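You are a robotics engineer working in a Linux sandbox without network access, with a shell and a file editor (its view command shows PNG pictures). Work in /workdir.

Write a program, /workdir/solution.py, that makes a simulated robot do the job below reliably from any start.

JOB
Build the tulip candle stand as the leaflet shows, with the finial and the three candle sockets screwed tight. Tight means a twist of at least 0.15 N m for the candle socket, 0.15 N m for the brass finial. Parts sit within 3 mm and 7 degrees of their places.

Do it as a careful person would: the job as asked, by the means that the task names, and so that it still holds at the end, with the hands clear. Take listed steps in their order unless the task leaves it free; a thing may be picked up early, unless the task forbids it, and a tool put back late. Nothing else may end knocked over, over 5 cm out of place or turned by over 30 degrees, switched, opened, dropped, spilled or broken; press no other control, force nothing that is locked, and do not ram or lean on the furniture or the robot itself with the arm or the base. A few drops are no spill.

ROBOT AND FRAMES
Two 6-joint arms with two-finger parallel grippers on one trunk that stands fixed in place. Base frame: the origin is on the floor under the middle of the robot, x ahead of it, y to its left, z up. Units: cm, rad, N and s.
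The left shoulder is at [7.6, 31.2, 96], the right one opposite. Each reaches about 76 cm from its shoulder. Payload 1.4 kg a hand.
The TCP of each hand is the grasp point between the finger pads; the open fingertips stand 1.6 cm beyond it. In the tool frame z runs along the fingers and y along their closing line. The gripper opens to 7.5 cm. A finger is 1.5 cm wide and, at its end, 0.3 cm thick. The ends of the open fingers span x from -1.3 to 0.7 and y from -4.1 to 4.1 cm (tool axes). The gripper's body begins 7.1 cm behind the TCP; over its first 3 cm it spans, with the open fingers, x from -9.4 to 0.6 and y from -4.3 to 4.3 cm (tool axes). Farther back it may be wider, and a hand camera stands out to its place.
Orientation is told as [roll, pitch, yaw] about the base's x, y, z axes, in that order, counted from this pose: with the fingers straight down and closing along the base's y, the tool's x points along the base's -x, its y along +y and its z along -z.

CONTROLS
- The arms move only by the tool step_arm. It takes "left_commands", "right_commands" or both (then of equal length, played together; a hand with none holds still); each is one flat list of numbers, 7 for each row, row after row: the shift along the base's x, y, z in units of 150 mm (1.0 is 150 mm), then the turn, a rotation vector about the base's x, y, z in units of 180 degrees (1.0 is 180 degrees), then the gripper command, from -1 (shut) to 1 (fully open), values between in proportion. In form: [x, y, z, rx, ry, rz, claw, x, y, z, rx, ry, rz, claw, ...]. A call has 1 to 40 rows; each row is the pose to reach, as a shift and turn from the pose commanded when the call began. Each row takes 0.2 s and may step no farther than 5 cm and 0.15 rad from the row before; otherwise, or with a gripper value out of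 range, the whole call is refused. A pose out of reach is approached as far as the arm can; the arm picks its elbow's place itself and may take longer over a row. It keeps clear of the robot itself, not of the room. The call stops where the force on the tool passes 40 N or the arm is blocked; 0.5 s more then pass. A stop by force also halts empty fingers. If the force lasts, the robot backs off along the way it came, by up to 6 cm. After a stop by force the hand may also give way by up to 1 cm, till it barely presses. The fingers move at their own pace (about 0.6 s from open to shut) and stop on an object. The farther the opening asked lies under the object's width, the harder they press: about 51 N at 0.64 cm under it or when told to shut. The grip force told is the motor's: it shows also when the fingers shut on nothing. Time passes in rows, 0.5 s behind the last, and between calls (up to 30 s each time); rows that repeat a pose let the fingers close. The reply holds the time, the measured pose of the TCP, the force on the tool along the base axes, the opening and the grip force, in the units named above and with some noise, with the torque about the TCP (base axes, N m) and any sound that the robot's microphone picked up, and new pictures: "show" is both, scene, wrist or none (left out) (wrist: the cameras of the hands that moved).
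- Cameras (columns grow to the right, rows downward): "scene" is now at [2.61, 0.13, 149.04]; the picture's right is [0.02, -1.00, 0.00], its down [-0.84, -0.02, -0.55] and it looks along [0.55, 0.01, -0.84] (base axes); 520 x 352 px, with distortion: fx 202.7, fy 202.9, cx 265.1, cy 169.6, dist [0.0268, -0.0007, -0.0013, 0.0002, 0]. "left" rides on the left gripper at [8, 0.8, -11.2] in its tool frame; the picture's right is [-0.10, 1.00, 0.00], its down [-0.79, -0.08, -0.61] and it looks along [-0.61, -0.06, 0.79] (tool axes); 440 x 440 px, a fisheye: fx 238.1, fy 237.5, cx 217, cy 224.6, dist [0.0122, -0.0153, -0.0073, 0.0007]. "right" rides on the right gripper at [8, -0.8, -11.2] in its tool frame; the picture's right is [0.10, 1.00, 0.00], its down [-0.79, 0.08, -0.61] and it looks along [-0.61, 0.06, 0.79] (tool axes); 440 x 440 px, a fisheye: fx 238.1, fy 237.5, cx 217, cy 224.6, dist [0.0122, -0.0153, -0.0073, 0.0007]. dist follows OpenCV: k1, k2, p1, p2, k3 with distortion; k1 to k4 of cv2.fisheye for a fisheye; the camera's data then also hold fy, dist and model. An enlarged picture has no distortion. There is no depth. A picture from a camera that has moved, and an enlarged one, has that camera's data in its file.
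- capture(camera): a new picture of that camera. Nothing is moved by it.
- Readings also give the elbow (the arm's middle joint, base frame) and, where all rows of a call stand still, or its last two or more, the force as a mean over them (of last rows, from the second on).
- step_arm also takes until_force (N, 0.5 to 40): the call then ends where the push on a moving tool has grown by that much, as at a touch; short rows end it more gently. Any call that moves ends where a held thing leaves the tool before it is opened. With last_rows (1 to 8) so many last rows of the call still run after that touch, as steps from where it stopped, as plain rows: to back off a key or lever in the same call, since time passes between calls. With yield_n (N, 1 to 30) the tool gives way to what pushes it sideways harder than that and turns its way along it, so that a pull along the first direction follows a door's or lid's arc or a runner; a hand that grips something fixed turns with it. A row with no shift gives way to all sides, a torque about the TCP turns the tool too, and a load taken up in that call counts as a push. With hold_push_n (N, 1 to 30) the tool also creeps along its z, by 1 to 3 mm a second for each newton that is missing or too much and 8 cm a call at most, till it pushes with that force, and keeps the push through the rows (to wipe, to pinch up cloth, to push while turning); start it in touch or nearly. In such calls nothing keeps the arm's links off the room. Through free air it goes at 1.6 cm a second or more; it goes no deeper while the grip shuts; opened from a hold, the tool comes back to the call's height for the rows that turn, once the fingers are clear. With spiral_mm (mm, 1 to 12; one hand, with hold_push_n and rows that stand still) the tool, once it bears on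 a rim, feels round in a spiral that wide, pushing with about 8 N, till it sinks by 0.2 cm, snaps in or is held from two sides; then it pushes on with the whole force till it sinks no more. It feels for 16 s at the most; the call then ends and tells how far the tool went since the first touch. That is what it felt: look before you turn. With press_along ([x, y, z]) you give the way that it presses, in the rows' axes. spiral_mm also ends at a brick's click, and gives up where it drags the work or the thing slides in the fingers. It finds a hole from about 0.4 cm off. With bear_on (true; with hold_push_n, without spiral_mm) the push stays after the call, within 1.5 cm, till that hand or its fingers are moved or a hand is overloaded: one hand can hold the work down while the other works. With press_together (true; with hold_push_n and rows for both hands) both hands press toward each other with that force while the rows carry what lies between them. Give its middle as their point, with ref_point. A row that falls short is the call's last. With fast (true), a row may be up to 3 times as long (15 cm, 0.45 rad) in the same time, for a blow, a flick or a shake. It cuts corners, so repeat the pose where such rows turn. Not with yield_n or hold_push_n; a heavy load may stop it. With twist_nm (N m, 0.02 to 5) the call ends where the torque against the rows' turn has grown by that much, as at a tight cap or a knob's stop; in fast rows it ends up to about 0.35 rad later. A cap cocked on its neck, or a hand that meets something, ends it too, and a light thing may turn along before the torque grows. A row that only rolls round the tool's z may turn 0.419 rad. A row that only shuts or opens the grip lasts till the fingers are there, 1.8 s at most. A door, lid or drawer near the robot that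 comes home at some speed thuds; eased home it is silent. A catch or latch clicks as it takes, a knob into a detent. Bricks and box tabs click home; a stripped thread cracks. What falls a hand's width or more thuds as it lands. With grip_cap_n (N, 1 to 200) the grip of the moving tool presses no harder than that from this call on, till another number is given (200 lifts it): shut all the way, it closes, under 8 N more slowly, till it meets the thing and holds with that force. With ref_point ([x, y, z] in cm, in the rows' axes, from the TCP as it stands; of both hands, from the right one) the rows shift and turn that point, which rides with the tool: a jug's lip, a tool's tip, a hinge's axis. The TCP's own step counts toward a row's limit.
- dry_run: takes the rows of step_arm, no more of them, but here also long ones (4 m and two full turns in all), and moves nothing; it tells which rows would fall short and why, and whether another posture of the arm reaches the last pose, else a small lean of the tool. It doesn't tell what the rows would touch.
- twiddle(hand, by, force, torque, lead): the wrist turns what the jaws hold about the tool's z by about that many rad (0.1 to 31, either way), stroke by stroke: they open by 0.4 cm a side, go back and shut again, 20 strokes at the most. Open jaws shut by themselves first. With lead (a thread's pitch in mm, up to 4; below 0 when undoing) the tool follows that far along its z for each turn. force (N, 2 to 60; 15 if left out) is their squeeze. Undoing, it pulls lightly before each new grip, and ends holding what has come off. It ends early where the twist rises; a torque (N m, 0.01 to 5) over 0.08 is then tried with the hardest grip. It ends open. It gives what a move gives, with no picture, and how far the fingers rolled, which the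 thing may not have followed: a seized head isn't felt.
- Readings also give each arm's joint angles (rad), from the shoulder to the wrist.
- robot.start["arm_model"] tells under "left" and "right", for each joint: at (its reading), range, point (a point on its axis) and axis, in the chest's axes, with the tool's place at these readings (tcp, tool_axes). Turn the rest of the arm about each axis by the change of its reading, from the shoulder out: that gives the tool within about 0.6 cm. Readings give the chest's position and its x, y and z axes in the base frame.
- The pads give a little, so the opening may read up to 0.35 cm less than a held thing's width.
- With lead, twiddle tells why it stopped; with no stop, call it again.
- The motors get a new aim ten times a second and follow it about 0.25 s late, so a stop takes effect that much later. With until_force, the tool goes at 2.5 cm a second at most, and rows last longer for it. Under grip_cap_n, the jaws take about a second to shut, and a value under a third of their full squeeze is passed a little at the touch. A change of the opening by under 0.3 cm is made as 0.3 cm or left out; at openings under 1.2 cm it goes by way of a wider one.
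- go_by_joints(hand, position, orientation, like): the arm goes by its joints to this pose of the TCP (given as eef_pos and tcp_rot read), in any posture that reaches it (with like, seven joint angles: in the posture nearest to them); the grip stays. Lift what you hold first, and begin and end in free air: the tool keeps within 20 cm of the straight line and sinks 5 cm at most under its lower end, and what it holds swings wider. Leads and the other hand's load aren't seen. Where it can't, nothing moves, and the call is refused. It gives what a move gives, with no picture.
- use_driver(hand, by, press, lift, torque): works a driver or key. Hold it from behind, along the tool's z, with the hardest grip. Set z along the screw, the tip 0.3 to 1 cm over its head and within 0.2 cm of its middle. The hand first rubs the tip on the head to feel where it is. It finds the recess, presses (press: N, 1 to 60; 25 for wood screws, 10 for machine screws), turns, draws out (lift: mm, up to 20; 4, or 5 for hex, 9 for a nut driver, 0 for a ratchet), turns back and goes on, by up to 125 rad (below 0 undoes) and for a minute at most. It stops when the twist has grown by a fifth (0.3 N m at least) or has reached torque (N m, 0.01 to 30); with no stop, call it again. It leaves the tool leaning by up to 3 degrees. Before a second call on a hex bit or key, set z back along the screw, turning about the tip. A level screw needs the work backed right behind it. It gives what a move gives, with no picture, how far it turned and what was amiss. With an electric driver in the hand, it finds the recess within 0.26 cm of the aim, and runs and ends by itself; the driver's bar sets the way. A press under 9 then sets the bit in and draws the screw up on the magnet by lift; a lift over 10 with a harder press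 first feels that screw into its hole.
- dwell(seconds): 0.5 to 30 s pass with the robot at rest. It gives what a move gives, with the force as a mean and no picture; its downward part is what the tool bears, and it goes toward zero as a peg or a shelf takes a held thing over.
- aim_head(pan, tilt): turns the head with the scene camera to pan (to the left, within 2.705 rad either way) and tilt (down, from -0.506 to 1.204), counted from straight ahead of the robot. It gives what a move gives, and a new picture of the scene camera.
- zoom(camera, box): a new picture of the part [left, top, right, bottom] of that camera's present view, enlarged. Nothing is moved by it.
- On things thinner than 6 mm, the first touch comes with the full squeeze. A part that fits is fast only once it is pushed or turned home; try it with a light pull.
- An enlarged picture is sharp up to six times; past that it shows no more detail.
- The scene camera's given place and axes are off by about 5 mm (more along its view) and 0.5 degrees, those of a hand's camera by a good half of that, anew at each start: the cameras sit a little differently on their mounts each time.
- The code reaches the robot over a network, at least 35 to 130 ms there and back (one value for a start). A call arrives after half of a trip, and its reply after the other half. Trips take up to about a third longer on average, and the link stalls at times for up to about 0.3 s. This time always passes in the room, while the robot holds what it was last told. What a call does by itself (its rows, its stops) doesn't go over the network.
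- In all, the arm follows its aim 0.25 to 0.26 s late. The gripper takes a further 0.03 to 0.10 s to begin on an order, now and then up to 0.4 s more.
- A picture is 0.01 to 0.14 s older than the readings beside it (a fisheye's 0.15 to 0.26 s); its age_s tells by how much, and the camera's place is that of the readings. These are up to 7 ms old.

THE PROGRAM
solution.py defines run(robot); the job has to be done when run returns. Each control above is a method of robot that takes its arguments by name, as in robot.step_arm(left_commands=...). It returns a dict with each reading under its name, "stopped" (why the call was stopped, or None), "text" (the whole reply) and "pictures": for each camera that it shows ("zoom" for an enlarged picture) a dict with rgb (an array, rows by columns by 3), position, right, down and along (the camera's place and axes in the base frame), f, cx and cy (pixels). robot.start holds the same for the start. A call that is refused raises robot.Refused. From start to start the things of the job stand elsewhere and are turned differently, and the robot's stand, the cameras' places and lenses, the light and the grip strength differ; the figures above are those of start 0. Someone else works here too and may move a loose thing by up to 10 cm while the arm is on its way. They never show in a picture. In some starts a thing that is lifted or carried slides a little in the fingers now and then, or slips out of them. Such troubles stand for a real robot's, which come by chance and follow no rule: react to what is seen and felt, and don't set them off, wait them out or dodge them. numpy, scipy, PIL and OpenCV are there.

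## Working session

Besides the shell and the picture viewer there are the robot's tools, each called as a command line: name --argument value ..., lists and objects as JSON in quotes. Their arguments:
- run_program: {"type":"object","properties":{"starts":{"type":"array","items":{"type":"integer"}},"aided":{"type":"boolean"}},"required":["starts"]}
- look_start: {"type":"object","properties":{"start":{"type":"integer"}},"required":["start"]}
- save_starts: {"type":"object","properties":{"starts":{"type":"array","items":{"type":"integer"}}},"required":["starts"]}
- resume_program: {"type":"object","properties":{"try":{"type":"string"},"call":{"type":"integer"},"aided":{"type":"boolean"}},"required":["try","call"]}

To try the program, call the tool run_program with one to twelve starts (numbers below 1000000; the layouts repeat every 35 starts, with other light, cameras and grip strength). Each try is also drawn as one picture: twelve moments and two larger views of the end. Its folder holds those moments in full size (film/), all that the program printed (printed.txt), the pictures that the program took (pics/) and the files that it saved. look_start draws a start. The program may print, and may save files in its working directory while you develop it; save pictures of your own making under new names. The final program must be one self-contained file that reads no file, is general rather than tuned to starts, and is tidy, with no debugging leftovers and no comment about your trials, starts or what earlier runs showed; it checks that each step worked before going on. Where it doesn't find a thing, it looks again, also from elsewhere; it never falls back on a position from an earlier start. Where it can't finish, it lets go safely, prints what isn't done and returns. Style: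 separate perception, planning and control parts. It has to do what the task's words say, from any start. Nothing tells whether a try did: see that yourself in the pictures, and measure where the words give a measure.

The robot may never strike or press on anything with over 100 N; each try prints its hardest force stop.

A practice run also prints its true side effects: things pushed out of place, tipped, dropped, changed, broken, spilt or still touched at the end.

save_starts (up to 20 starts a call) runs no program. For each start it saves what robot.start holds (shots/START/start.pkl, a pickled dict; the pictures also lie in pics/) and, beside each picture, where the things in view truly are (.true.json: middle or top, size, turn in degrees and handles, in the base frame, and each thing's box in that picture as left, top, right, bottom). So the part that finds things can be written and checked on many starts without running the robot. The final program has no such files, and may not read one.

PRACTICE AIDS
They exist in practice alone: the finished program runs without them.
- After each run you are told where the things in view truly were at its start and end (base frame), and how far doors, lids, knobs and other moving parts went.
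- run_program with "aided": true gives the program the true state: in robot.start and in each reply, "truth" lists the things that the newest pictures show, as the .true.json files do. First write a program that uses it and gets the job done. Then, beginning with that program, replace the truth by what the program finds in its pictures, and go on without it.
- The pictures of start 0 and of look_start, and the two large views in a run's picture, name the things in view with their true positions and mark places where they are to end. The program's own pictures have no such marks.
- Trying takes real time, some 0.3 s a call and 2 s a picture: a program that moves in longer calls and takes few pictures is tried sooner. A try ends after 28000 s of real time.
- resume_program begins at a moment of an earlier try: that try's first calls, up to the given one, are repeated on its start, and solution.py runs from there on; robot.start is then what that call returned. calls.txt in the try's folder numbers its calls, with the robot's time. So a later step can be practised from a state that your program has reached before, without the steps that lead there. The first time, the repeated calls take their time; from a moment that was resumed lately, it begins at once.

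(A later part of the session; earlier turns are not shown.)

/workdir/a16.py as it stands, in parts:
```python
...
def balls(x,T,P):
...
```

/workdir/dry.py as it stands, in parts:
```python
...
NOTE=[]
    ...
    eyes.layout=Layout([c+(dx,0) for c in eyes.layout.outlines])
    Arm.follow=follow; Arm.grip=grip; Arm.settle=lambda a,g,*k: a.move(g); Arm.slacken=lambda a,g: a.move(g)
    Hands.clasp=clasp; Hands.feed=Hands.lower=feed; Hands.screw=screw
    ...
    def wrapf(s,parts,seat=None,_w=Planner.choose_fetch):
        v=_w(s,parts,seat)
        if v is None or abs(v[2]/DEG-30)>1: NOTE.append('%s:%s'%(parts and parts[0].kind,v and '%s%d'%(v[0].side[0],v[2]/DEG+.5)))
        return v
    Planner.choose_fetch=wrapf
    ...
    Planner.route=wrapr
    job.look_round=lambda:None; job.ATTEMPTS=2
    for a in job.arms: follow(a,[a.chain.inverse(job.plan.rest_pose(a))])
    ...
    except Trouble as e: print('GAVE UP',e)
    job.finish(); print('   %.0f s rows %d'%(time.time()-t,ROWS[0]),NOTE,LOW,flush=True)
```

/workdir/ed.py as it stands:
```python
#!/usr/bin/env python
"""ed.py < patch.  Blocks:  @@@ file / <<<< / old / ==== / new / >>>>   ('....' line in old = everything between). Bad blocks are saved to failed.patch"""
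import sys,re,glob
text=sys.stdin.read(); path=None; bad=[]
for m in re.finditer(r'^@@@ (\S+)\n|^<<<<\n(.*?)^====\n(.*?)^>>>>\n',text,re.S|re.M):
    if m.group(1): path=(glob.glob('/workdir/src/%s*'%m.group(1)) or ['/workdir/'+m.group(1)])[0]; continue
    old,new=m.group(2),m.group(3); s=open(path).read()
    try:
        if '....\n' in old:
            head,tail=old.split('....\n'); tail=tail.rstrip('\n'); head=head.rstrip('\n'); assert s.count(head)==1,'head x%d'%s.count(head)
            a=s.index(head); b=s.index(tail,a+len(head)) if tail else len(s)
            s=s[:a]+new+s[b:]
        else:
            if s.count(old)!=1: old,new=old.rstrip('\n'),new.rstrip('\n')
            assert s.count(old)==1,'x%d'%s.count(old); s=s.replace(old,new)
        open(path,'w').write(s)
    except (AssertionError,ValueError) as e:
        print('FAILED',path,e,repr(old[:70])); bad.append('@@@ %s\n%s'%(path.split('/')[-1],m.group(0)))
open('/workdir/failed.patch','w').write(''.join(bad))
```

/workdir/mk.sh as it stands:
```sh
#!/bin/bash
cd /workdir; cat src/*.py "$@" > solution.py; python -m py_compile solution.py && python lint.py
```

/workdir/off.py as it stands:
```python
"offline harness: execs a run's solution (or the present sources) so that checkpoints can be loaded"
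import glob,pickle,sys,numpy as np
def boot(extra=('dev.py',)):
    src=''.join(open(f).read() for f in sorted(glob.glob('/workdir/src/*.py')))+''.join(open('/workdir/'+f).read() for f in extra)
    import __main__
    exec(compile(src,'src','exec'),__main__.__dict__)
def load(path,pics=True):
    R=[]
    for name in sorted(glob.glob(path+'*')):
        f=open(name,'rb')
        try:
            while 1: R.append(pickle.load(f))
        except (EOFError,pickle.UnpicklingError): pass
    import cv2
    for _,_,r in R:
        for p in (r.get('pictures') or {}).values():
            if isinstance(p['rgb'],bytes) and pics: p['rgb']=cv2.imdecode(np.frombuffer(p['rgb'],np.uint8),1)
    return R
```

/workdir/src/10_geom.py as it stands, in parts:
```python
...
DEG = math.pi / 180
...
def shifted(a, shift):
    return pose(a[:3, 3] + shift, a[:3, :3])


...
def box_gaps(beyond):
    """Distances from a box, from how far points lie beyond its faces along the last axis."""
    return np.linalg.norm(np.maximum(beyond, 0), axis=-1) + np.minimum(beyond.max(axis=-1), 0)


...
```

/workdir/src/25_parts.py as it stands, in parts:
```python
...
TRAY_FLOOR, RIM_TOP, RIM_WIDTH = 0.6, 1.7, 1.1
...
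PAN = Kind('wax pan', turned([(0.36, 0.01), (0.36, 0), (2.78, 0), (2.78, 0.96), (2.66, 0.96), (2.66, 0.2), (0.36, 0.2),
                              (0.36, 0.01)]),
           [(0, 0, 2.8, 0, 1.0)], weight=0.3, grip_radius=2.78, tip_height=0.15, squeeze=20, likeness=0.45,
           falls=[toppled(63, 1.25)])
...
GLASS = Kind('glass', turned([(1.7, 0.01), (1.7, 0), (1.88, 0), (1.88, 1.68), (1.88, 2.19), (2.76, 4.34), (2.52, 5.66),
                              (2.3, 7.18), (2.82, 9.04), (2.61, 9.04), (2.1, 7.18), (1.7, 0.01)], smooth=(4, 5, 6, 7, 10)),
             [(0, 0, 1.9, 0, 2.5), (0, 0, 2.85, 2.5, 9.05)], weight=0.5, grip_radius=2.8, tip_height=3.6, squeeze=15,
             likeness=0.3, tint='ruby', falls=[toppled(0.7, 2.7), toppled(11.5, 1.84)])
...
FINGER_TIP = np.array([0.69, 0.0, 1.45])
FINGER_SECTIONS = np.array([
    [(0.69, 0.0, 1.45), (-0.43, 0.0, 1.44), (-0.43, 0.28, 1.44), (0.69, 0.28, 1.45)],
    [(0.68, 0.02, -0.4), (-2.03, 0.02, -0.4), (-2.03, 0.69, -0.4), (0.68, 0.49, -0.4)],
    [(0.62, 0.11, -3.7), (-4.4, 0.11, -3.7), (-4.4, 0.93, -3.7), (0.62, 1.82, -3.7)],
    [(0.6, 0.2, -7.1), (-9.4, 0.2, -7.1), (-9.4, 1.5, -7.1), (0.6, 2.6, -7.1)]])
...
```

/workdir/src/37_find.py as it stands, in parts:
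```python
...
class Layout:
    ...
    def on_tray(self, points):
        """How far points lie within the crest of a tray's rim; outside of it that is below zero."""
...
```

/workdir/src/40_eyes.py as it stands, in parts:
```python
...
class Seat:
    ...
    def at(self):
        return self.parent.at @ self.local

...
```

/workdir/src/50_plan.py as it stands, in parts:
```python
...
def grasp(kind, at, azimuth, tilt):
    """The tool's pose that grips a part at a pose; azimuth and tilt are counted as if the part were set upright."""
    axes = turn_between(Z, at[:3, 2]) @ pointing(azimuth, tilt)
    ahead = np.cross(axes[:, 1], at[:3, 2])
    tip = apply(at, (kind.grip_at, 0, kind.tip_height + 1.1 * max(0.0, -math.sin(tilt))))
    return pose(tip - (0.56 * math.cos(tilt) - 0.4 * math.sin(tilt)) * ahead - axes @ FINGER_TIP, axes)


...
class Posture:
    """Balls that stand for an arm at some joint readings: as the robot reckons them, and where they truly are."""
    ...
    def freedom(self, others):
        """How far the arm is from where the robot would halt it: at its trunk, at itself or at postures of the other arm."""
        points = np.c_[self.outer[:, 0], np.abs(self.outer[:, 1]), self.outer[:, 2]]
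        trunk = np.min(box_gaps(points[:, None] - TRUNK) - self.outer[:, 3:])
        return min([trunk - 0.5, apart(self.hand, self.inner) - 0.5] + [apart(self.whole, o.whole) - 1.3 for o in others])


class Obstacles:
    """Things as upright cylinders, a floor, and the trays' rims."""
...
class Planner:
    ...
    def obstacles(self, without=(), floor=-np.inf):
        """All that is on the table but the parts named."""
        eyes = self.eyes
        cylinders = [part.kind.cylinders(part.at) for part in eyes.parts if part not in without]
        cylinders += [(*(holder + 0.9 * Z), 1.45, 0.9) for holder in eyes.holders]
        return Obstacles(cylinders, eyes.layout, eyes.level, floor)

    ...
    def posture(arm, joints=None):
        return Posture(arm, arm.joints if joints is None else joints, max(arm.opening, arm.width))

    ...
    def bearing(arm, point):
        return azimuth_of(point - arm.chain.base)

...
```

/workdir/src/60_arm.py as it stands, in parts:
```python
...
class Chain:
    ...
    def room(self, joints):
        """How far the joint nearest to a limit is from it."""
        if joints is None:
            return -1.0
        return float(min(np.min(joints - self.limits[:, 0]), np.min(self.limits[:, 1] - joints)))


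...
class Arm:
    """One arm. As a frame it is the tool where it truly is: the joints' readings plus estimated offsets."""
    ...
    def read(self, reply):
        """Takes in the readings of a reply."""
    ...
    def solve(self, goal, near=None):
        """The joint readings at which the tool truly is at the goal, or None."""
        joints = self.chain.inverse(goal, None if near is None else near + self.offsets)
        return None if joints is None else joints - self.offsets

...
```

View /workdir/v/m.png

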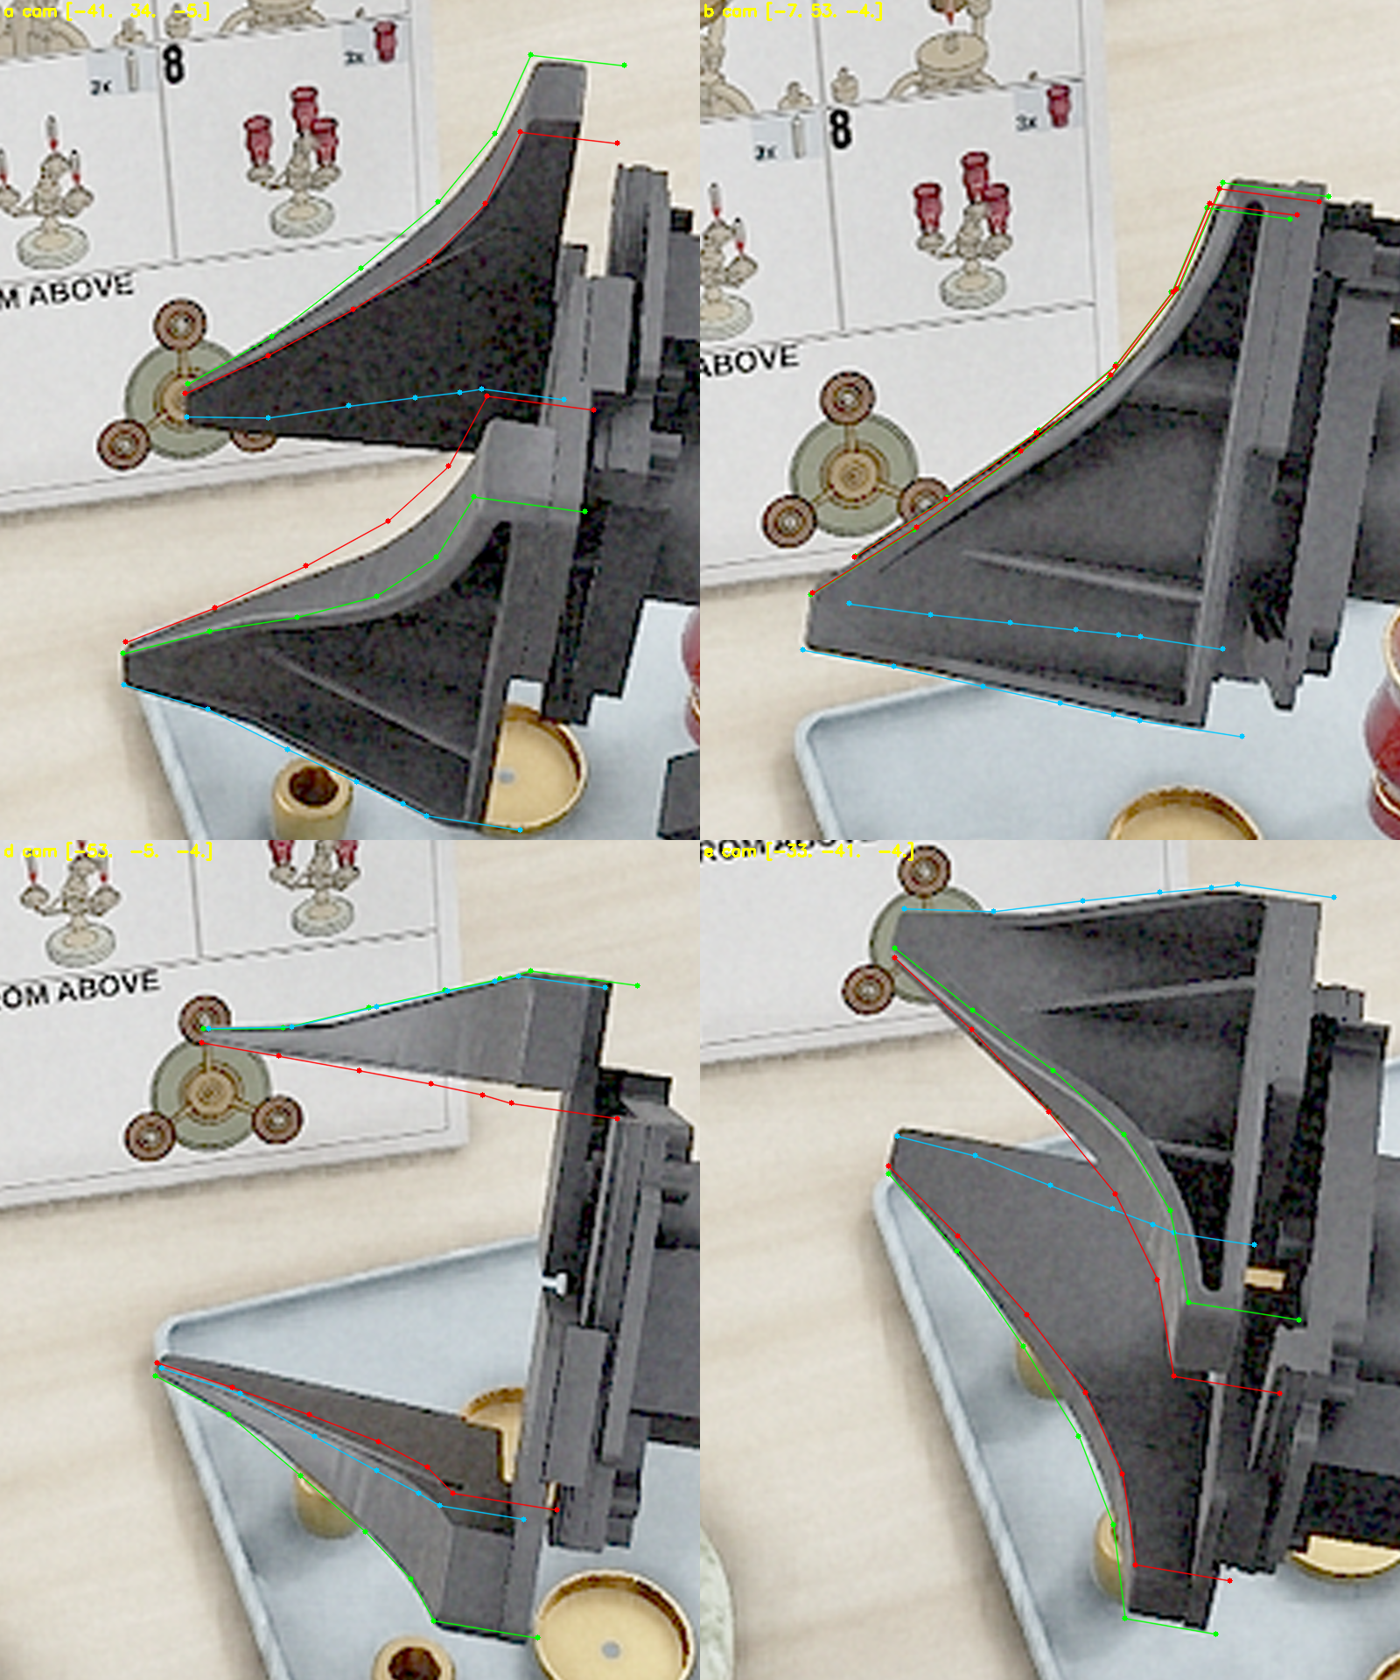

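```bash
cd /workdir; cp -r src old/src_030; cat > /tmp/p <<'E'
@@@ 50
<<<<
# How far forward, sideways and up the plate
====
# Sections through a finger: where along the tool's z, how far it reaches along its x, and how thick it is there.
FINGER_HULL = np.array([(1.45, -0.43, 0.3), (0.55, -1.2, 0.45), (-0.4, -2.03, 0.65), (-1.3, -2.9, 1.0), (-2.2, -3.8, 1.3),
                        (-3.0, -4.7, 1.6), (-3.7, -5.6, 1.85), (-4.6, -7.3, 2.2), (-5.3, -9.3, 2.45), (-6.8, -9.3, 2.45)])
# How far forward, sideways and up the plate
>>>>
<<<<
    for side in (1, -1):
        sections = (FINGER_SECTIONS + (0, opening / 2, 0)) * (1, side, 1)
....
        balls += [(x, side * (opening / 2 + 1.7), -6.2, 1.1) for x in (-0.3, -1.9, -3.5, -5.1)]
====
    for side, (z, reach, thickness) in product((1, -1), FINGER_HULL):
        for y, count in ((0, 3), (thickness, 2 + math.ceil(-reach / 2))):
            balls += [(x, side * (opening / 2 + y), z, 0.05) for x in np.linspace(FINGER_TIP[0], reach, count)]
>>>>
E
./ed.py < /tmp/p; ./mk.sh; python a46.py | sort -n | head -30; python a46.py | wc -l
```

```text
unused globals []
unused members ['np']
unknown attrs ['Refused', 'apply', 'as_euler', 'as_matrix', 'as_rotvec', 'default_rng', 'equations', 'from_euler', 'from_matrix', 'from_rotvec', 'laplace', 'start', 'uniform']
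long lines 0
0.26 029_start177 pan1 right -20 30 [-5.92 -6.09 -5.  ]
0.26 029_start57 pan1 right -20 30 [-5.86 -6.16 -5.03]
0.26 029_start65 pan1 right -20 30 [-5.86 -6.16 -5.03]
0.29 029_start175 pan1 right -30 30 [-5.88 -6.22 -5.02]
0.30 029_start179 pan1 right -30 30 [-5.96 -6.17 -4.98]
0.35 029_start175 pan2 right -30 30 [-5.93 -6.31 -5.  ]
0.35 029_start175 pan3 right -30 30 [-5.93 -6.31 -5.  ]
0.35 029_start187 pan2 right -30 30 [-5.93 -6.31 -5.  ]
0.35 029_start187 pan3 right -30 30 [-5.93 -6.31 -5.  ]
0.35 029_start64 pan3 right -30 30 [-5.93 -6.31 -5.  ]
0.36 029_start179 pan3 right -30 30 [-6.   -6.26 -4.95]
0.36 029_start55 pan2 right -30 30 [-6.04 -6.2  -4.93]
0.38 029_start179 pan2 right -40 30 [-6.91 -5.76 -4.43]
0.39 029_start189 pan1 right -30 30 [-6.08 -6.21 -4.91]
0.39 029_start189 pan2 right -30 30 [-6.08 -6.21 -4.91]
0.39 029_start189 pan3 right -30 30 [-6.08 -6.21 -4.91]
0.43 029_start177 pan2 right -30 30 [-7.   -5.5  -4.38]
0.43 029_start177 pan3 right -30 30 [-7.   -5.5  -4.38]
0.43 029_start183 pan1 right -30 30 [-7.   -5.5  -4.38]
0.43 029_start183 pan2 right -30 30 [-7.   -5.5  -4.38]
0.43 029_start183 pan3 right -30 30 [-7.   -5.5  -4.38]
0.43 029_start185 pan2 right -30 30 [-6.08 -6.29 -4.9 ]
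0.43 029_start185 pan3 right -30 30 [-6.08 -6.29 -4.9 ]
0.43 029_start55 pan1 right -30 30 [-6.08 -6.29 -4.9 ]
0.43 029_start55 pan3 right -30 30 [-6.08 -6.29 -4.9 ]
0.44 029_start65 pan2 right -30 30 [-6.93 -5.54 -4.42]
0.45 029_start181 pan3 right -30 30 [-7.07 -5.45 -4.33]
0.45 029_start65 pan3 right -30 30 [-7.03 -5.46 -4.36]
0.52 029_start187 pan1 right -20 35 [-6.03 -6.26 -4.7 ]
0.52 029_start64 pan1 right -20 35 [-5.95 -6.29 -4.75]
35
```

```bash
cd /workdir; cat > /tmp/p <<'E'
@@@ 50
<<<<
    """Things as upright cylinders, a floor, and the trays' rims."""
....
        return float(np.min(np.min([things, rims, height - self.floor], axis=0) - balls[:, 3]))
====
    """Things as upright cylinders, of which some are frail, a floor, and the trays' rims."""

    def __init__(self, sturdy, frail, layout, level, floor):
        self.cylinders = np.vstack(frail + sturdy + [(0, 0, -1e3, 0, 0)])
        self.frail = np.arange(len(self.cylinders)) < sum(map(len, frail))
        self.layout, self.level, self.floor = layout, level, floor

    def clearance(self, balls, caution=1.0):
        """The least gap to some balls; one at a frail thing is divided by caution."""
        beyond = np.stack([cdist(balls[:, :2], self.cylinders[:, :2]), np.abs(balls[:, 2:3] - self.cylinders[:, 2])], axis=2)
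        things = (box_gaps(beyond - self.cylinders[:, 3:]) - balls[:, 3:]) / np.where(self.frail, caution, 1)
        height = balls[:, 2] - self.level
        rims = box_gaps(np.c_[np.abs(self.layout.on_tray(balls)) - RIM_WIDTH / 2 + 0.2, height - RIM_TOP])
        return float(min(things.min(), np.min(np.minimum(rims, height - self.floor) - balls[:, 3])))
>>>>
<<<<
        eyes = self.eyes
        cylinders = [part.kind.cylinders(part.at) for part in eyes.parts if part not in without]
....
        return Obstacles(cylinders, eyes.layout, eyes.level, floor)
====
        eyes, parts = self.eyes, [part for part in self.eyes.parts if part not in without]
        sturdy = [part.kind.cylinders(part.at) for part in parts if part.kind is not GLASS]
        sturdy += [(*(holder + 0.9 * Z), 1.45, 0.9) for holder in eyes.holders]
        frail = [GLASS.cylinders(part.at) for part in parts if part.kind is GLASS]
        return Obstacles(sturdy, frail, eyes.layout, eyes.level, floor)
>>>>
<<<<
room.clearance(posture.balls) - 0.1, posture.freedom(others))
====
room.clearance(posture.balls, 2.0) - 0.1, posture.freedom(others))
>>>>
E
./ed.py < /tmp/p; ./mk.sh; ls runs | grep 014; 
python - <<'E'
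s=open('/workdir/dry.py').read()
s=s.replace("    job.look_round=lambda:None;","    job.straighten=lambda:None; job.look_round=lambda:None;")
s=s.replace("""        if v is None or abs(v[2]/DEG-30)>1: NOTE.append('%s:%s'%(parts and parts[0].kind,v and '%s%d'%(v[0].side[0],v[2]/DEG+.5)))
""","""        if v is None: NOTE.append('%s:None'%(parts and parts[0].kind))
        else:
            arm,part,tilt,az=v; k=part.kind; room=s.obstacles([part]); gl=Obstacles([],[GLASS.cylinders(p.at) for p in s.eyes.parts if p.kind is GLASS and p is not part],s.eyes.layout,-100,-1e3)
            Ps=[Posture(arm,arm.solve(shifted(grasp(k,part.at,az,tilt),h*Z)),k.opening).balls for h in (0,1.5,3)]
            NOTE.append('%s:%s%d/%d c%.1f g%.1f'%(k.name.split()[-1][:4],arm.side[0],round(tilt/DEG),round(az/DEG),min(room.clearance(b) for b in Ps),min(9,*[gl.clearance(b) for b in Ps])))
""")
s=s.replace("NOTE,LOW,flush","' | '.join(NOTE),LOW,flush")
open('/workdir/dry.py','w').write(s)
E
```

```text
undefined cylinders in obstacles
unused globals []
unused members ['np']
unknown attrs ['Refused', 'apply', 'as_euler', 'as_matrix', 'as_rotvec', 'default_rng', 'equations', 'from_euler', 'from_matrix', 'from_rotvec', 'laplace', 'start', 'uniform']
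long lines 0
014_start0
014_start1
014_start2
014_start3
014_start4
014_start5
014_start6
014_start7
014_start8
014_start9
```

```bash
cd /workdir; grep -n "def obstacles" -A 12 src/50_plan.py
```

```text
128:    def obstacles(self, without=(), floor=-np.inf):
129-        """All that is on the table but the parts named."""
130-        eyes, parts = self.eyes, [part for part in self.eyes.parts if part not in without]
131-        sturdy = [part.kind.cylinders(part.at) for part in parts if part.kind is not GLASS]
132-        sturdy += [(*(holder + 0.9 * Z), 1.45, 0.9) for holder in eyes.holders]
133-        frail = [GLASS.cylinders(part.at) for part in parts if part.kind is GLASS]
134-        return Obstacles(sturdy, frail, eyes.layout, eyes.level, floor)
135-        return Obstacles(cylinders, eyes.layout, eyes.level, floor)
136-
137-    def around(self, seat, part):
138-        """What a hand that holds a part on a seat may run into; what lies right under the part is always cleared."""
139-        under = [other for other in self.eyes.stand if other.seat and np.linalg.norm((other.seat.at - seat.at)[:2, 3]) < 0.5]
140-        return self.obstacles([part, *under])
```

```bash
cd /workdir; cat ed.py; sed -i '135d' src/50_plan.py; diff old/src_030/50_plan.py src/50_plan.py
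```

```text
#!/usr/bin/env python
"""ed.py < patch.  Blocks:  @@@ file / <<<< / old / ==== / new / >>>>   ('....' line in old = everything between). Bad blocks are saved to failed.patch"""
import sys,re,glob
text=sys.stdin.read(); path=None; bad=[]
for m in re.finditer(r'^@@@ (\S+)\n|^<<<<\n(.*?)^====\n(.*?)^>>>>\n',text,re.S|re.M):
    if m.group(1): path=(glob.glob('/workdir/src/%s*'%m.group(1)) or ['/workdir/'+m.group(1)])[0]; continue
    old,new=m.group(2),m.group(3); s=open(path).read()
    try:
        if '....\n' in old:
            head,tail=old.split('....\n'); tail=tail.rstrip('\n'); head=head.rstrip('\n'); assert s.count(head)==1,'head x%d'%s.count(head)
            a=s.index(head); b=s.index(tail,a+len(head)) if tail else len(s)
            s=s[:a]+new+s[b:]
        else:
            if s.count(old)!=1: old,new=old.rstrip('\n'),new.rstrip('\n')
            assert s.count(old)==1,'x%d'%s.count(old); s=s.replace(old,new)
        open(path,'w').write(s)
    except (AssertionError,ValueError) as e:
        print('FAILED',path,e,repr(old[:70])); bad.append('@@@ %s\n%s'%(path.split('/')[-1],m.group(0)))
open('/workdir/failed.patch','w').write(''.join(bad))
13a14,16
> # Sections through a finger: where along the tool's z, how far it reaches along its x, and how thick it is there.
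> FINGER_HULL = np.array([(1.45, -0.43, 0.3), (0.55, -1.2, 0.45), (-0.4, -2.03, 0.65), (-1.3, -2.9, 1.0), (-2.2, -3.8, 1.3),
>                         (-3.0, -4.7, 1.6), (-3.7, -5.6, 1.85), (-4.6, -7.3, 2.2), (-5.3, -9.3, 2.45), (-6.8, -9.3, 2.45)])
48,53c51,53
<     for side in (1, -1):
<         sections = (FINGER_SECTIONS + (0, opening / 2, 0)) * (1, side, 1)
<         for near, far in zip(sections[:-1], sections[1:]):
<             for share in (0, 0.33, 0.67):
<                 corners = near + share * (far - near)
<                 balls += [(*point, 0.05) for point in (*corners, (corners[0] + corners[1]) / 2, (corners[2] + corners[3]) / 2)]
---
>     for side, (z, reach, thickness) in product((1, -1), FINGER_HULL):
>         for y, count in ((0, 3), (thickness, 2 + math.ceil(-reach / 2))):
>             balls += [(x, side * (opening / 2 + y), z, 0.05) for x in np.linspace(FINGER_TIP[0], reach, count)]
101c101
<     """Things as upright cylinders, a floor, and the trays' rims."""
---
>     """Things as upright cylinders, of which some are frail, a floor, and the trays' rims."""
103,104c103,105
<     def __init__(self, cylinders, layout, level, floor):
<         self.cylinders = np.vstack(cylinders + [(0, 0, -1e3, 0, 0)])
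---
>     def __init__(self, sturdy, frail, layout, level, floor):
>         self.cylinders = np.vstack(frail + sturdy + [(0, 0, -1e3, 0, 0)])
>         self.frail = np.arange(len(self.cylinders)) < sum(map(len, frail))
107c108,109
<     def clearance(self, balls):
---
>     def clearance(self, balls, caution=1.0):
>         """The least gap to some balls; one at a frail thing is divided by caution."""
109c111
<         things = box_gaps(beyond - self.cylinders[:, 3:]).min(axis=1)
---
>         things = (box_gaps(beyond - self.cylinders[:, 3:]) - balls[:, 3:]) / np.where(self.frail, caution, 1)
111a114
>         return float(min(things.min(), np.min(np.minimum(rims, height - self.floor) - balls[:, 3])))
127,130c130,134
<         eyes = self.eyes
<         cylinders = [part.kind.cylinders(part.at) for part in eyes.parts if part not in without]
<         cylinders += [(*(holder + 0.9 * Z), 1.45, 0.9) for holder in eyes.holders]
<         return Obstacles(cylinders, eyes.layout, eyes.level, floor)
---
>         eyes, parts = self.eyes, [part for part in self.eyes.parts if part not in without]
>         sturdy = [part.kind.cylinders(part.at) for part in parts if part.kind is not GLASS]
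>         sturdy += [(*(holder + 0.9 * Z), 1.45, 0.9) for holder in eyes.holders]
>         frail = [GLASS.cylinders(part.at) for part in parts if part.kind is GLASS]
>         return Obstacles(sturdy, frail, eyes.layout, eyes.level, floor)
248c252
<             worst = min(worst, room.clearance(posture.balls) - 0.1, posture.freedom(others))
---
>             worst = min(worst, room.clearance(posture.balls, 2.0) - 0.1, posture.freedom(others))
```

```bash
cd /workdir; sed -i '/opening \/ 2 + 1.7), -6.2, 1.1)/d; /return float(np.min(np.min(\[things, rims/d' src/50_plan.py; sed -n 44,60p src/50_plan.py; sed -n 98,116p src/50_plan.py; ./mk.sh; (timeout 550 python dry.py 0 0 1 2 3 4 > /tmp/d1 2>&1 &  timeout 550 python dry.py 0 5 6 7 8 9 > /tmp/d2 2>&1; wait); cat /tmp/d1 /tmp/d2
```

```text
    return there @ inv(part.local)


@lru_cache(maxsize=64)
def hand_balls(opening):
    """Balls (x, y, z, radius) in the tool's axes that stand for the fingers, the gripper and the camera."""
    balls = []
    for side, (z, reach, thickness) in product((1, -1), FINGER_HULL):
        for y, count in ((0, 3), (thickness, 2 + math.ceil(-reach / 2))):
            balls += [(x, side * (opening / 2 + y), z, 0.05) for x in np.linspace(FINGER_TIP[0], reach, count)]
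    balls += [(x, y, -9, 2.2) for x in (-7.6, -4.4, -1.2) for y in (-4, 0, 4)]
    balls += [(-9, y, -7.5, 0.7) for y in np.linspace(-4.2, 4.2, 7)]
    balls += [(-4.4, 0, z, 3.4) for z in (-13, -17)]
    balls += [(8.5, 0, -12, 2.3), (5, 0, -12.5, 1.3), (2, 0, -12.5, 1.3)]
    return np.array(balls)



class Obstacles:
    """Things as upright cylinders, of which some are frail, a floor, and the trays' rims."""

    def __init__(self, sturdy, frail, layout, level, floor):
        self.cylinders = np.vstack(frail + sturdy + [(0, 0, -1e3, 0, 0)])
        self.frail = np.arange(len(self.cylinders)) < sum(map(len, frail))
        self.layout, self.level, self.floor = layout, level, floor

    def clearance(self, balls, caution=1.0):
        """The least gap to some balls; one at a frail thing is divided by caution."""
        beyond = np.stack([cdist(balls[:, :2], self.cylinders[:, :2]), np.abs(balls[:, 2:3] - self.cylinders[:, 2])], axis=2)
        things = (box_gaps(beyond - self.cylinders[:, 3:]) - balls[:, 3:]) / np.where(self.frail, caution, 1)
        height = balls[:, 2] - self.level
        rims = box_gaps(np.c_[np.abs(self.layout.on_tray(balls)) - RIM_WIDTH / 2 + 0.2, height - RIM_TOP])
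        return float(min(things.min(), np.min(np.minimum(rims, height - self.floor) - balls[:, 3])))


class Planner:
unused globals []
unused members ['np']
unknown attrs ['Refused', 'apply', 'as_euler', 'as_matrix', 'as_rotvec', 'default_rng', 'equations', 'from_euler', 'from_matrix', 'from_rotvec', 'laplace', 'start', 'uniform']
long lines 0
0 lost [] nearest x 36.4 18 s
The candle stand is built.
   81 s rows 3670 bran:l35/-70 c1.2 g9.0 | bran:l30/0 c2.0 g9.0 | bran:l30/70 c1.8 g9.0 | disc:l30/-50 c0.8 g9.0 | fini:l30/-30 c1.0 g9.0 | l t10 a180 | pan:r30/0 c0.5 g0.5 | pan:r30/-60 c1.6 g1.6 | pan:r30/-60 c1.6 g1.6 | sock:r30/20 c1.4 g7.3 | r t30 a140 | sock:r30/20 c2.2 g7.3 | r t30 a140 | sock:r30/10 c2.6 g7.9 | r t5 a180 | cand:l35/-60 c1.7 g9.0 | cand:l30/-10 c6.2 g9.0 | cand:l30/0 c6.5 g9.0 | glas:r35/40 c2.2 g2.2 | glas:r35/-10 c2.7 g4.7 | glas:r30/0 c2.6 g9.0 []
1 lost [] nearest x 30.8 13 s
The candle stand is built.
   81 s rows 3945 bran:l30/-80 c2.4 g9.0 | bran:l30/-90 c3.9 g9.0 | bran:l30/20 c1.4 g9.0 | disc:l30/-50 c0.8 g9.0 | fini:l30/-40 c1.3 g9.0 | l t5 a180 | pan:r30/-50 c0.4 g0.7 | pan:r30/-60 c1.8 g1.8 | pan:r30/-60 c1.8 g1.8 | sock:r30/-70 c1.5 g8.7 | r t10 a180 | sock:r30/0 c3.0 g8.8 | r t5 a180 | sock:r30/0 c2.9 g8.8 | r t5 a180 | cand:l30/-90 c2.8 g9.0 | cand:l30/-20 c5.8 g9.0 | cand:l30/-10 c6.3 g9.0 | glas:r30/20 c2.7 g3.7 | glas:r30/-30 c2.7 g2.7 | glas:r30/-20 c2.7 g9.0 []
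2 lost [] nearest x 40.8 19 s
The candle stand is built.
   87 s rows 3637 bran:l40/-70 c1.9 g9.0 | bran:l30/0 c2.1 g9.0 | bran:l35/70 c1.3 g9.0 | disc:l30/-60 c1.0 g9.0 | fini:l30/-50 c1.2 g9.0 | l t20 a140 | pan:r30/0 c0.6 g0.6 | pan:r30/-60 c1.9 g1.9 | pan:r30/-60 c1.9 g1.9 | sock:r30/20 c2.1 g7.5 | r t35 a140 | sock:r30/10 c2.9 g8.1 | r t30 a140 | sock:r30/10 c2.9 g8.1 | r t5 a180 | cand:l40/10 c3.4 g9.0 | cand:l30/-10 c6.2 g9.0 | cand:l30/-10 c6.3 g9.0 | glas:r35/-10 c2.5 g4.5 | glas:r35/-10 c2.5 g4.5 | glas:r30/-10 c2.4 g9.0 []
3 lost [] nearest x 36.7 19 s
The candle stand is built.
   80 s rows 3686 bran:l30/-70 c1.6 g9.0 | bran:l30/10 c2.0 g9.0 | bran:l30/70 c1.7 g9.0 | disc:l30/-60 c1.1 g9.0 | fini:l30/-40 c1.1 g9.0 | l t5 a180 | pan:r30/0 c0.5 g0.5 | pan:r30/-60 c1.8 g1.8 | pan:r30/-60 c1.8 g1.8 | sock:r30/20 c1.7 g7.4 | r t30 a140 | sock:r30/20 c2.7 g7.4 | r t25 a140 | sock:r30/20 c2.7 g7.4 | r t5 a180 | cand:l30/40 c2.4 g9.0 | cand:l30/0 c6.3 g9.0 | cand:l30/0 c6.5 g9.0 | glas:r35/40 c2.4 g2.4 | glas:r30/0 c2.5 g4.6 | glas:r30/0 c2.5 g9.0 []
4 lost [] nearest x 35.8 14 s
The candle stand is built.
   81 s rows 3789 bran:l35/-70 c1.5 g9.0 | bran:l30/0 c2.0 g9.0 | bran:l30/70 c1.8 g9.0 | disc:l30/-70 c1.0 g9.0 | fini:l30/-50 c1.0 g9.0 | l t15 a160 | pan:r30/0 c0.5 g0.5 | pan:r30/-60 c1.5 g1.5 | pan:r30/-60 c1.5 g1.5 | sock:r30/30 c0.9 g6.9 | r t15 a160 | sock:r30/20 c1.8 g7.2 | r t15 a160 | sock:r30/10 c2.8 g7.8 | r t5 a180 | cand:l35/50 c2.1 g9.0 | cand:l30/0 c6.4 g9.0 | cand:l30/0 c6.5 g9.0 | glas:r30/30 c2.5 g2.5 | glas:r30/-10 c2.5 g4.1 | glas:r30/-10 c2.5 g9.0 []
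5 lost [] nearest x 36.3 13 s
The candle stand is built.
   79 s rows 3757 bran:l30/-60 c2.6 g9.0 | bran:l30/10 c2.1 g9.0 | bran:l30/70 c1.7 g9.0 | disc:l30/-40 c1.2 g9.0 | fini:l30/-20 c1.1 g9.0 | l t5 a180 | pan:r30/0 c0.5 g0.5 | pan:r30/-60 c1.5 g1.5 | pan:r30/-60 c1.5 g1.5 | sock:r30/30 c2.0 g6.9 | r t15 a160 | sock:r30/20 c2.4 g7.3 | r t10 a160 | sock:r30/10 c2.8 g7.9 | r t5 a180 | cand:l30/-30 c3.3 g9.0 | cand:l30/0 c6.2 g9.0 | cand:l30/0 c6.3 g9.0 | glas:r30/30 c2.5 g2.5 | glas:r30/-10 c2.5 g4.1 | glas:r30/-10 c2.5 g9.0 []
6 lost [] nearest x 41.0 20 s
The candle stand is built.
   87 s rows 3595 bran:l35/-60 c2.2 g9.0 | bran:l30/0 c2.1 g9.0 | bran:l30/60 c1.7 g9.0 | disc:l30/40 c1.0 g9.0 | fini:l30/10 c1.7 g9.0 | l t5 a180 | pan:r35/-10 c0.5 g0.5 | pan:r35/-50 c1.7 g1.7 | pan:r35/-50 c1.6 g1.6 | sock:r45/60 c0.6 g3.5 | r t40 a100 | sock:r35/30 c1.9 g5.6 | r t40 a120 | sock:r30/20 c2.0 g7.4 | r t5 a180 | cand:l30/20 c3.0 g9.0 | cand:l30/10 c6.0 g9.0 | cand:l30/10 c6.2 g9.0 | glas:r45/50 c2.5 g2.5 | glas:r40/10 c2.7 g5.0 | glas:r30/10 c2.6 g9.0 []
7 lost [] nearest x 26.3 17 s
   route fail mount>line_up>wrapw>way_to_watch right None other [ 22.9  -6.9 101.4]
       [ 22. -42.  99.] [-17.2  25. ] room 0.47 self 3.8 other 3.8 clear 13.8 hand-inner 4.3 [-0.7, -0.5, 2.17, 1.07, 1.4, -0.37]
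       [ 23.6 -35.7  98.7] [-8.2 23.6] room 0.45 self 1.8 other 1.8 clear 13.6 hand-inner 2.3 [-0.31, -0.56, 2.21, 1.08, 1.53, -0.16]
       [ 23.3 -29.7  98.3] [ 0.8 24. ] room 0.44 self 0.6 other 0.6 clear 14.0 hand-inner 1.1 [0.08, -0.61, 2.25, 1.09, 1.65, 0.04]
       [ 21.4 -24.6  98.1] [ 9.7 26.3] room 0.43 self 0.3 other 0.3 clear 9.5 hand-inner 0.8 [0.47, -0.67, 2.28, 1.11, 1.77, 0.24]
       [ 18.6 -20.6  97.8] [18.7 30. ] room 0.42 self 0.4 other 0.1 clear 5.4 hand-inner 0.9 [0.86, -0.73, 2.32, 1.12, 1.89, 0.45]
       [ 15.  -17.6  97.7] [28.  34.7] room 0.40 self 1.0 other 1.0 clear 7.5 hand-inner 1.5 [1.26, -0.78, 2.36, 1.13, 2.01, 0.65]
       [ 11.  -15.6  97.7] [38.1 40. ] room 0.39 self 1.5 other 1.5 clear 11.3 hand-inner 2.0 [1.65, -0.84, 2.4, 1.15, 2.13, 0.85]
The candle stand is built.
   108 s rows 4068 bran:l30/-80 c1.2 g9.0 | bran:l30/-50 c2.5 g9.0 | bran:l30/70 c1.7 g9.0 | disc:l30/-50 c0.9 g9.0 | fini:l30/-80 c1.6 g9.0 | l t5 a180 | pan:r30/-90 c0.9 g3.0 | pan:r30/-60 c2.0 g2.0 | pan:r30/-60 c2.0 g2.0 | sock:r30/-30 c2.5 g8.3 | r t5 a180 | sock:r30/10 c2.5 g8.4 | r t5 a180 | sock:l30/-60 c0.1 g8.3 | l t5 a180 | cand:l30/-100 c1.7 g9.0 | cand:l30/-50 c4.8 g9.0 | cand:l30/-10 c6.2 g9.0 | glas:r30/50 c1.6 g1.6 | glas:r30/10 c2.6 g4.2 | glas:r30/-10 c2.6 g9.0 []
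8 lost [] nearest x 41.5 19 s
The candle stand is built.
   87 s rows 3611 bran:l40/-80 c1.6 g9.0 | bran:l30/0 c2.0 g9.0 | bran:l35/70 c1.3 g9.0 | disc:l30/-50 c1.2 g9.0 | fini:l30/-30 c1.2 g9.0 | l t25 a140 | pan:r30/0 c0.5 g0.5 | pan:r30/-60 c1.8 g1.8 | pan:r30/-60 c1.4 g1.4 | sock:r30/20 c1.7 g7.4 | r t40 a140 | sock:r30/10 c1.8 g8.0 | r t35 a140 | sock:r30/10 c1.8 g7.7 | r t5 a180 | cand:l40/0 c3.3 g9.0 | cand:l30/-10 c6.1 g9.0 | cand:l30/0 c6.5 g9.0 | glas:r35/-10 c3.0 g4.5 | glas:r35/-10 c3.0 g4.3 | glas:r30/-10 c3.2 g9.0 []
9 lost [] nearest x 37.0 14 s
The candle stand is built.
   79 s rows 3730 bran:l35/-70 c1.6 g9.0 | bran:l30/0 c2.1 g9.0 | bran:l30/70 c1.8 g9.0 | disc:l30/-50 c0.9 g9.0 | fini:l30/0 c1.4 g9.0 | l t5 a180 | pan:r30/10 c1.0 g1.3 | pan:r30/-60 c2.0 g2.0 | pan:r30/-60 c2.0 g2.0 | sock:r30/-20 c1.5 g8.9 | r t25 a140 | sock:r30/10 c2.2 g8.4 | r t20 a140 | sock:r30/10 c2.1 g8.4 | r t5 a180 | cand:l30/30 c2.4 g9.0 | cand:l30/0 c6.4 g9.0 | cand:l30/0 c6.6 g9.0 | glas:r30/-10 c2.7 g3.8 | glas:r30/-10 c2.7 g3.8 | glas:r30/-10 c2.8 g9.0 []
```

```bash
cd /workdir; python - <<'E' > a51.py
s=open('dry.py').read()
i=s.index("    Arm.follow=follow;")
print(s[:i]+'''
    np.set_printoptions(precision=1,suppress=True,linewidth=200); plan=job.plan; arm=job.arms[1]
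    for p in eyes.loose:
        if p.at[1,3]<0: print('  ',p.kind,p.at[:2,3])
    for p in sorted([p for p in eyes.loose if p.kind is PAN],key=lambda p:p.at[0,3])[:2]:
        print('pan',p.at[:2,3],'bearing',plan.bearing(arm,p.at[:3,3])/DEG); az=np.arange(-100,101,10); print('     ',' '.join('%5d'%a for a in az))
        gl=Obstacles([],[GLASS.cylinders(q.at) for q in eyes.parts if q.kind is GLASS],eyes.layout,-100,-1e3)
        room=plan.obstacles([p]+[q for q in eyes.parts if q.kind is GLASS],floor=TRAY_FLOOR-0.7)
        for tilt in (15,30,45,55):
            rows={'g':[],'o':[],'j':[]}
            for a in az:
                js=[arm.solve(shifted(grasp(PAN,p.at,a*DEG,tilt*DEG),h*Z)) for h in (0,1.7,3.5)]; Ps=[Posture(arm,j,PAN.opening) for j in js]
                rows['g'].append(min(gl.clearance(P.balls) for P in Ps)); rows['o'].append(min(room.clearance(P.balls) for P in Ps)); rows['j'].append(min(min((arm.chain.room(j)-0.08)/0.3,P.freedom([])) for j,P in zip(js,Ps)))
            for k,v in rows.items(): print('%s %2d '%(k,tilt),' '.join('%5.1f'%min(max(x,-9),9) for x in v))
''')
E
python a51.py 0 0 6
```

```text
0 lost [] nearest x 36.4 16 s
   glass [ 37.8 -33.2]
   glass [ 55.1 -34.1]
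   glass [ 46.5 -33.7]
   wax pan [ 46.8 -24.2]
   wax pan [ 55.5 -24.6]
   wax pan [ 38.1 -23.8]
   candle socket [ 47.2 -16.5]
   candle socket [ 55.9 -17. ]
   candle socket [ 38.6 -16.1]
pan [ 38.1 -23.8] bearing 10.926010851518514
       -100   -90   -80   -70   -60   -50   -40   -30   -20   -10     0    10    20    30    40    50    60    70    80    90   100
g 15    0.2   0.4   0.2   0.1  -0.5  -1.0  -1.0  -0.6   0.1   0.4   0.5   0.3  -0.0   0.2   1.0   1.7   1.0  -0.0  -0.2  -0.2  -0.2
o 15    0.3   0.5   0.3   0.1  -0.3  -0.4  -0.4  -0.1   0.3   0.8   0.8   0.8   0.3  -0.1  -0.4  -0.4  -0.3   0.1   0.3   0.5   0.3
j 15    0.1   0.7   1.3   1.9   2.1   2.0   2.0   1.9   1.9   1.9   1.8   1.8   1.8   1.9   1.9   1.9   1.9   2.0   2.0   2.0   1.4
g 30    2.8   3.1   2.5   2.1   1.6   0.6   0.3   0.3   0.3   0.5   0.5   0.3  -0.2  -0.9  -0.7  -0.6  -0.2  -0.1  -0.5  -0.8  -0.3
o 30    0.3   0.5   0.3   0.1  -0.3  -0.3  -0.4  -0.2   0.2   0.7   0.8   0.7   0.2  -0.2  -0.4  -0.3  -0.3   0.1   0.3   0.5   0.3
j 30   -0.5   0.1   0.7   1.4   1.8   1.6   1.4   1.2   1.0   0.9   0.9   0.8   0.9   0.9   1.0   1.2   1.3   1.6   1.8   1.5   0.9
g 45    5.2   5.8   5.2   4.7   4.0   3.0   2.2   1.5   1.2   0.8   0.6   0.3  -0.2  -1.0  -2.0  -2.4  -2.4  -2.0  -1.6  -1.8  -1.4
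o 45    0.3   0.5   0.3   0.1  -0.2  -0.3  -0.3  -0.4   0.2   0.4   0.8   0.4   0.2  -0.4  -0.3  -0.3  -0.2   0.1   0.3   0.5   0.3
j 45   -1.2  -0.6   0.0   0.8   1.6   1.4   1.0   0.6   0.3   0.1   0.0  -0.0   0.0   0.1   0.3   0.6   0.9   1.3   1.7   0.9   0.2
g 55    6.1   6.5   5.8   5.2   4.5   3.9   3.4   2.7   2.0   1.4   0.8   0.3  -0.2  -0.9  -1.9  -3.3  -3.6  -3.2  -2.8  -3.1  -2.4
o 55   -0.1  -0.1  -0.1  -0.1  -0.1  -0.3  -0.2  -0.4  -0.1  -0.1  -0.1  -0.1  -0.1  -0.4  -0.2  -0.3  -0.1  -0.1  -1.9  -1.9  -1.9
j 55   -1.7  -1.2  -0.6   0.2   1.1   1.3   0.8   0.3  -0.0  -0.3  -0.4  -0.5  -0.4  -0.3  -0.1   0.2   0.7   1.2   1.3   0.4  -0.5
pan [ 46.8 -24.2] bearing 8.049472410416373
       -100   -90   -80   -70   -60   -50   -40   -30   -20   -10     0    10    20    30    40    50    60    70    80    90   100
g 15    0.2   0.4   0.1   0.1  -0.5  -1.0  -1.0  -0.6   0.0   0.4   0.5   0.3  -0.0  -0.2  -0.2  -0.2  -0.2  -0.0  -0.2  -0.2  -0.2
o 15    0.8   0.8   0.8   0.8   0.8   0.8   0.8   0.8   0.8   0.8   0.8   0.8   0.8   0.8   0.8   0.8   0.8   0.8   0.8   0.8   0.8
j 15    0.3   0.9   1.5   2.1   2.4   2.6   2.8   2.9   3.0   3.1   3.1   3.1   3.1   3.0   3.0   2.8   2.7   2.6   2.4   1.8   1.2
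g 30    2.8   2.8   2.5   2.1   1.6   0.6   0.3   0.3   0.3   0.4   0.5   0.3  -0.2  -1.6  -3.5  -3.5  -1.5  -0.1  -0.5  -0.8  -0.3
o 30    0.8   0.8   0.8   0.8   0.8   0.8   0.8   0.8   0.8   0.8   0.8   0.8   0.8   0.8   0.8   0.8   0.8   0.8   0.8   0.8   0.8
j 30   -0.2   0.4   1.0   1.7   2.4   2.9   2.6   2.4   2.3   2.2   2.1   2.1   2.1   2.2   2.3   2.5   2.7   2.8   2.1   1.4   0.8
g 45    5.2   5.4   4.8   4.3   4.0   3.0   2.2   1.5   1.2   0.8   0.6   0.3  -0.2  -1.0  -3.0  -3.0  -2.4  -2.0  -1.6  -1.8  -1.4
o 45    0.8   0.8   0.8   0.8   0.7   0.4   0.4   0.6   0.8   0.8   0.8   0.8   0.8   0.8   0.7   0.8   0.8   0.7   0.7   0.7   0.7
j 45   -0.9  -0.2   0.5   1.3   2.1   2.4   2.0   1.7   1.5   1.3   1.2   1.2   1.2   1.4   1.6   1.8   2.2   2.4   1.8   1.0   0.2
g 55    6.1   6.5   5.8   5.2   4.5   3.9   3.3   2.7   2.0   1.4   0.2  -0.6  -0.7  -1.0  -2.9  -3.3  -3.6  -3.2  -2.8  -3.1  -2.4
o 55   -0.1  -0.1  -0.1  -0.8  -1.8  -1.6  -1.9  -0.6  -0.1  -0.1  -0.1  -0.1  -0.1  -0.6  -1.9  -1.2  -1.2  -1.9  -1.9  -1.8  -1.9
j 55   -1.4  -0.8  -0.0   0.9   1.7   1.8   1.7   1.3   1.0   0.8   0.7   0.7   0.8   0.9   1.1   1.5   1.9   1.7   1.5   0.5  -0.3
6 lost [] nearest x 41.0 17 s
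   glass [ 49.7 -25.7]
   glass [ 58.3 -25.6]
   glass [ 41.1 -25.7]
   wax pan [ 58.3 -16.2]
   wax pan [ 49.6 -16.3]
   wax pan [ 41.  -16.4]
   candle socket [58.2 -8.5]
   candle socket [41.  -8.7]
   candle socket [49.6 -8.6]
pan [ 41.  -16.4] bearing 21.332248801348452
       -100   -90   -80   -70   -60   -50   -40   -30   -20   -10     0    10    20    30    40    50    60    70    80    90   100
g 15    0.2   0.4   0.1   0.1  -0.2  -1.0  -1.0  -0.7  -0.1   0.4   0.5   0.4  -0.0   0.0   0.7   1.5   1.4   0.2  -0.2  -0.2  -0.2
o 15   -0.4  -0.3  -0.4  -0.4  -0.2  -0.1   0.2   0.7   0.8   0.8   0.8   0.8   0.8   0.8   0.4  -0.1  -0.1  -0.4  -0.4  -0.3  -0.4
j 15   -0.5   0.1   0.7   1.3   1.9   2.5   2.8   2.7   2.7   2.7   2.6   2.6   2.6   2.6   2.6   2.7   2.7   2.7   2.8   2.6   2.0
g 30    2.6   2.9   2.7   2.2   1.8   0.8   0.3   0.3   0.3   0.4   0.5   0.3  -0.1  -0.7  -0.9  -0.7  -0.4   0.2  -0.3  -0.8  -0.4
o 30   -0.4  -0.3  -0.4  -0.4  -0.2  -0.2   0.2   0.6   0.8   0.8   0.8   0.8   0.8   0.7   0.3  -0.1  -0.2  -0.3  -0.4  -0.3  -0.4
j 30   -1.0  -0.5   0.1   0.8   1.4   2.1   2.3   2.1   1.9   1.8   1.6   1.6   1.5   1.6   1.6   1.7   1.9   2.1   2.3   2.3   1.6
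g 45    5.0   5.6   5.4   4.8   4.2   3.3   2.4   1.7   1.2   0.9   0.7   0.3  -0.0  -0.7  -1.8  -2.4  -2.4  -2.4  -1.5  -1.8  -1.6
o 45   -0.4  -0.3  -0.4  -0.3  -0.3  -0.2   0.2   0.3   0.7   0.8   0.8   0.8   0.8   0.4   0.3  -0.1  -0.4  -0.2  -0.4  -0.3  -0.4
j 45   -1.7  -1.1  -0.5   0.1   0.9   1.7   2.0   1.6   1.3   1.0   0.8   0.7   0.7   0.7   0.8   1.0   1.2   1.5   1.9   1.9   1.1
g 55    5.9   6.5   6.0   5.3   4.7   4.0   3.5   3.0   2.1   1.6   1.0   0.5  -0.1  -0.8  -1.7  -2.9  -3.6  -3.6  -2.6  -3.1  -2.7
o 55   -0.4  -0.3  -0.4  -0.3  -0.3  -0.2  -0.1  -0.1  -0.1  -0.1  -0.1  -0.1  -0.1  -0.1  -0.1  -0.1  -0.4  -0.8  -1.9  -1.8  -1.9
j 55   -2.1  -1.7  -1.1  -0.4   0.4   1.4   1.7   1.4   1.0   0.6   0.4   0.2   0.2   0.2   0.3   0.5   0.9   1.3   1.8   1.7   0.7
pan [ 49.6 -16.3] bearing 17.474064664074483
       -100   -90   -80   -70   -60   -50   -40   -30   -20   -10     0    10    20    30    40    50    60    70    80    90   100
g 15    0.1   0.3   0.1   0.1  -0.2  -1.0  -1.0  -0.7  -0.1   0.4   0.5   0.4  -0.0   0.0  -0.2  -0.2  -0.2   0.2  -0.2  -0.2  -0.2
o 15    0.8   0.8   0.8   0.8   0.8   0.8   0.8   0.8   0.8   0.8   0.8   0.8   0.8   0.8   0.8   0.8   0.8   0.8   0.8   0.8   0.8
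j 15   -0.3   0.3   0.9   1.5   1.9   2.0   2.2   2.4   2.5   2.6   2.7   2.7   2.7   2.7   2.7   2.6   2.4   2.3   2.1   1.9   1.8
g 30    2.6   2.9   2.7   2.2   1.8   0.8   0.3   0.3   0.3   0.4   0.5   0.3  -0.1  -0.9  -3.0  -3.5  -2.2   0.0  -0.3  -0.8  -0.4
o 30    0.8   0.8   0.8   0.8   0.8   0.8   0.8   0.8   0.8   0.8   0.8   0.8   0.8   0.8   0.8   0.8   0.8   0.8   0.8   0.8   0.8
j 30   -0.8  -0.2   0.5   1.1   1.8   2.5   3.0   3.4   3.2   3.1   2.9   2.9   2.9   2.9   3.0   3.1   3.3   3.2   2.8   2.1   1.5Traceback (most recent call last):
  File "/workdir/a51.py", line 62, in <module>
    js=[arm.solve(shifted(grasp(PAN,p.at,a*DEG,tilt*DEG),h*Z)) for h in (0,1.7,3.5)]; Ps=[Posture(arm,j,PAN.opening) for j in js]
                                                                                          ~~~~~~~^^^^^^^^^^^^^^^^^^^
  File "src", line 1509, in __init__
  File "src", line 1905, in forward
TypeError: unsupported operand type(s) for -: 'NoneType' and 'float'
```

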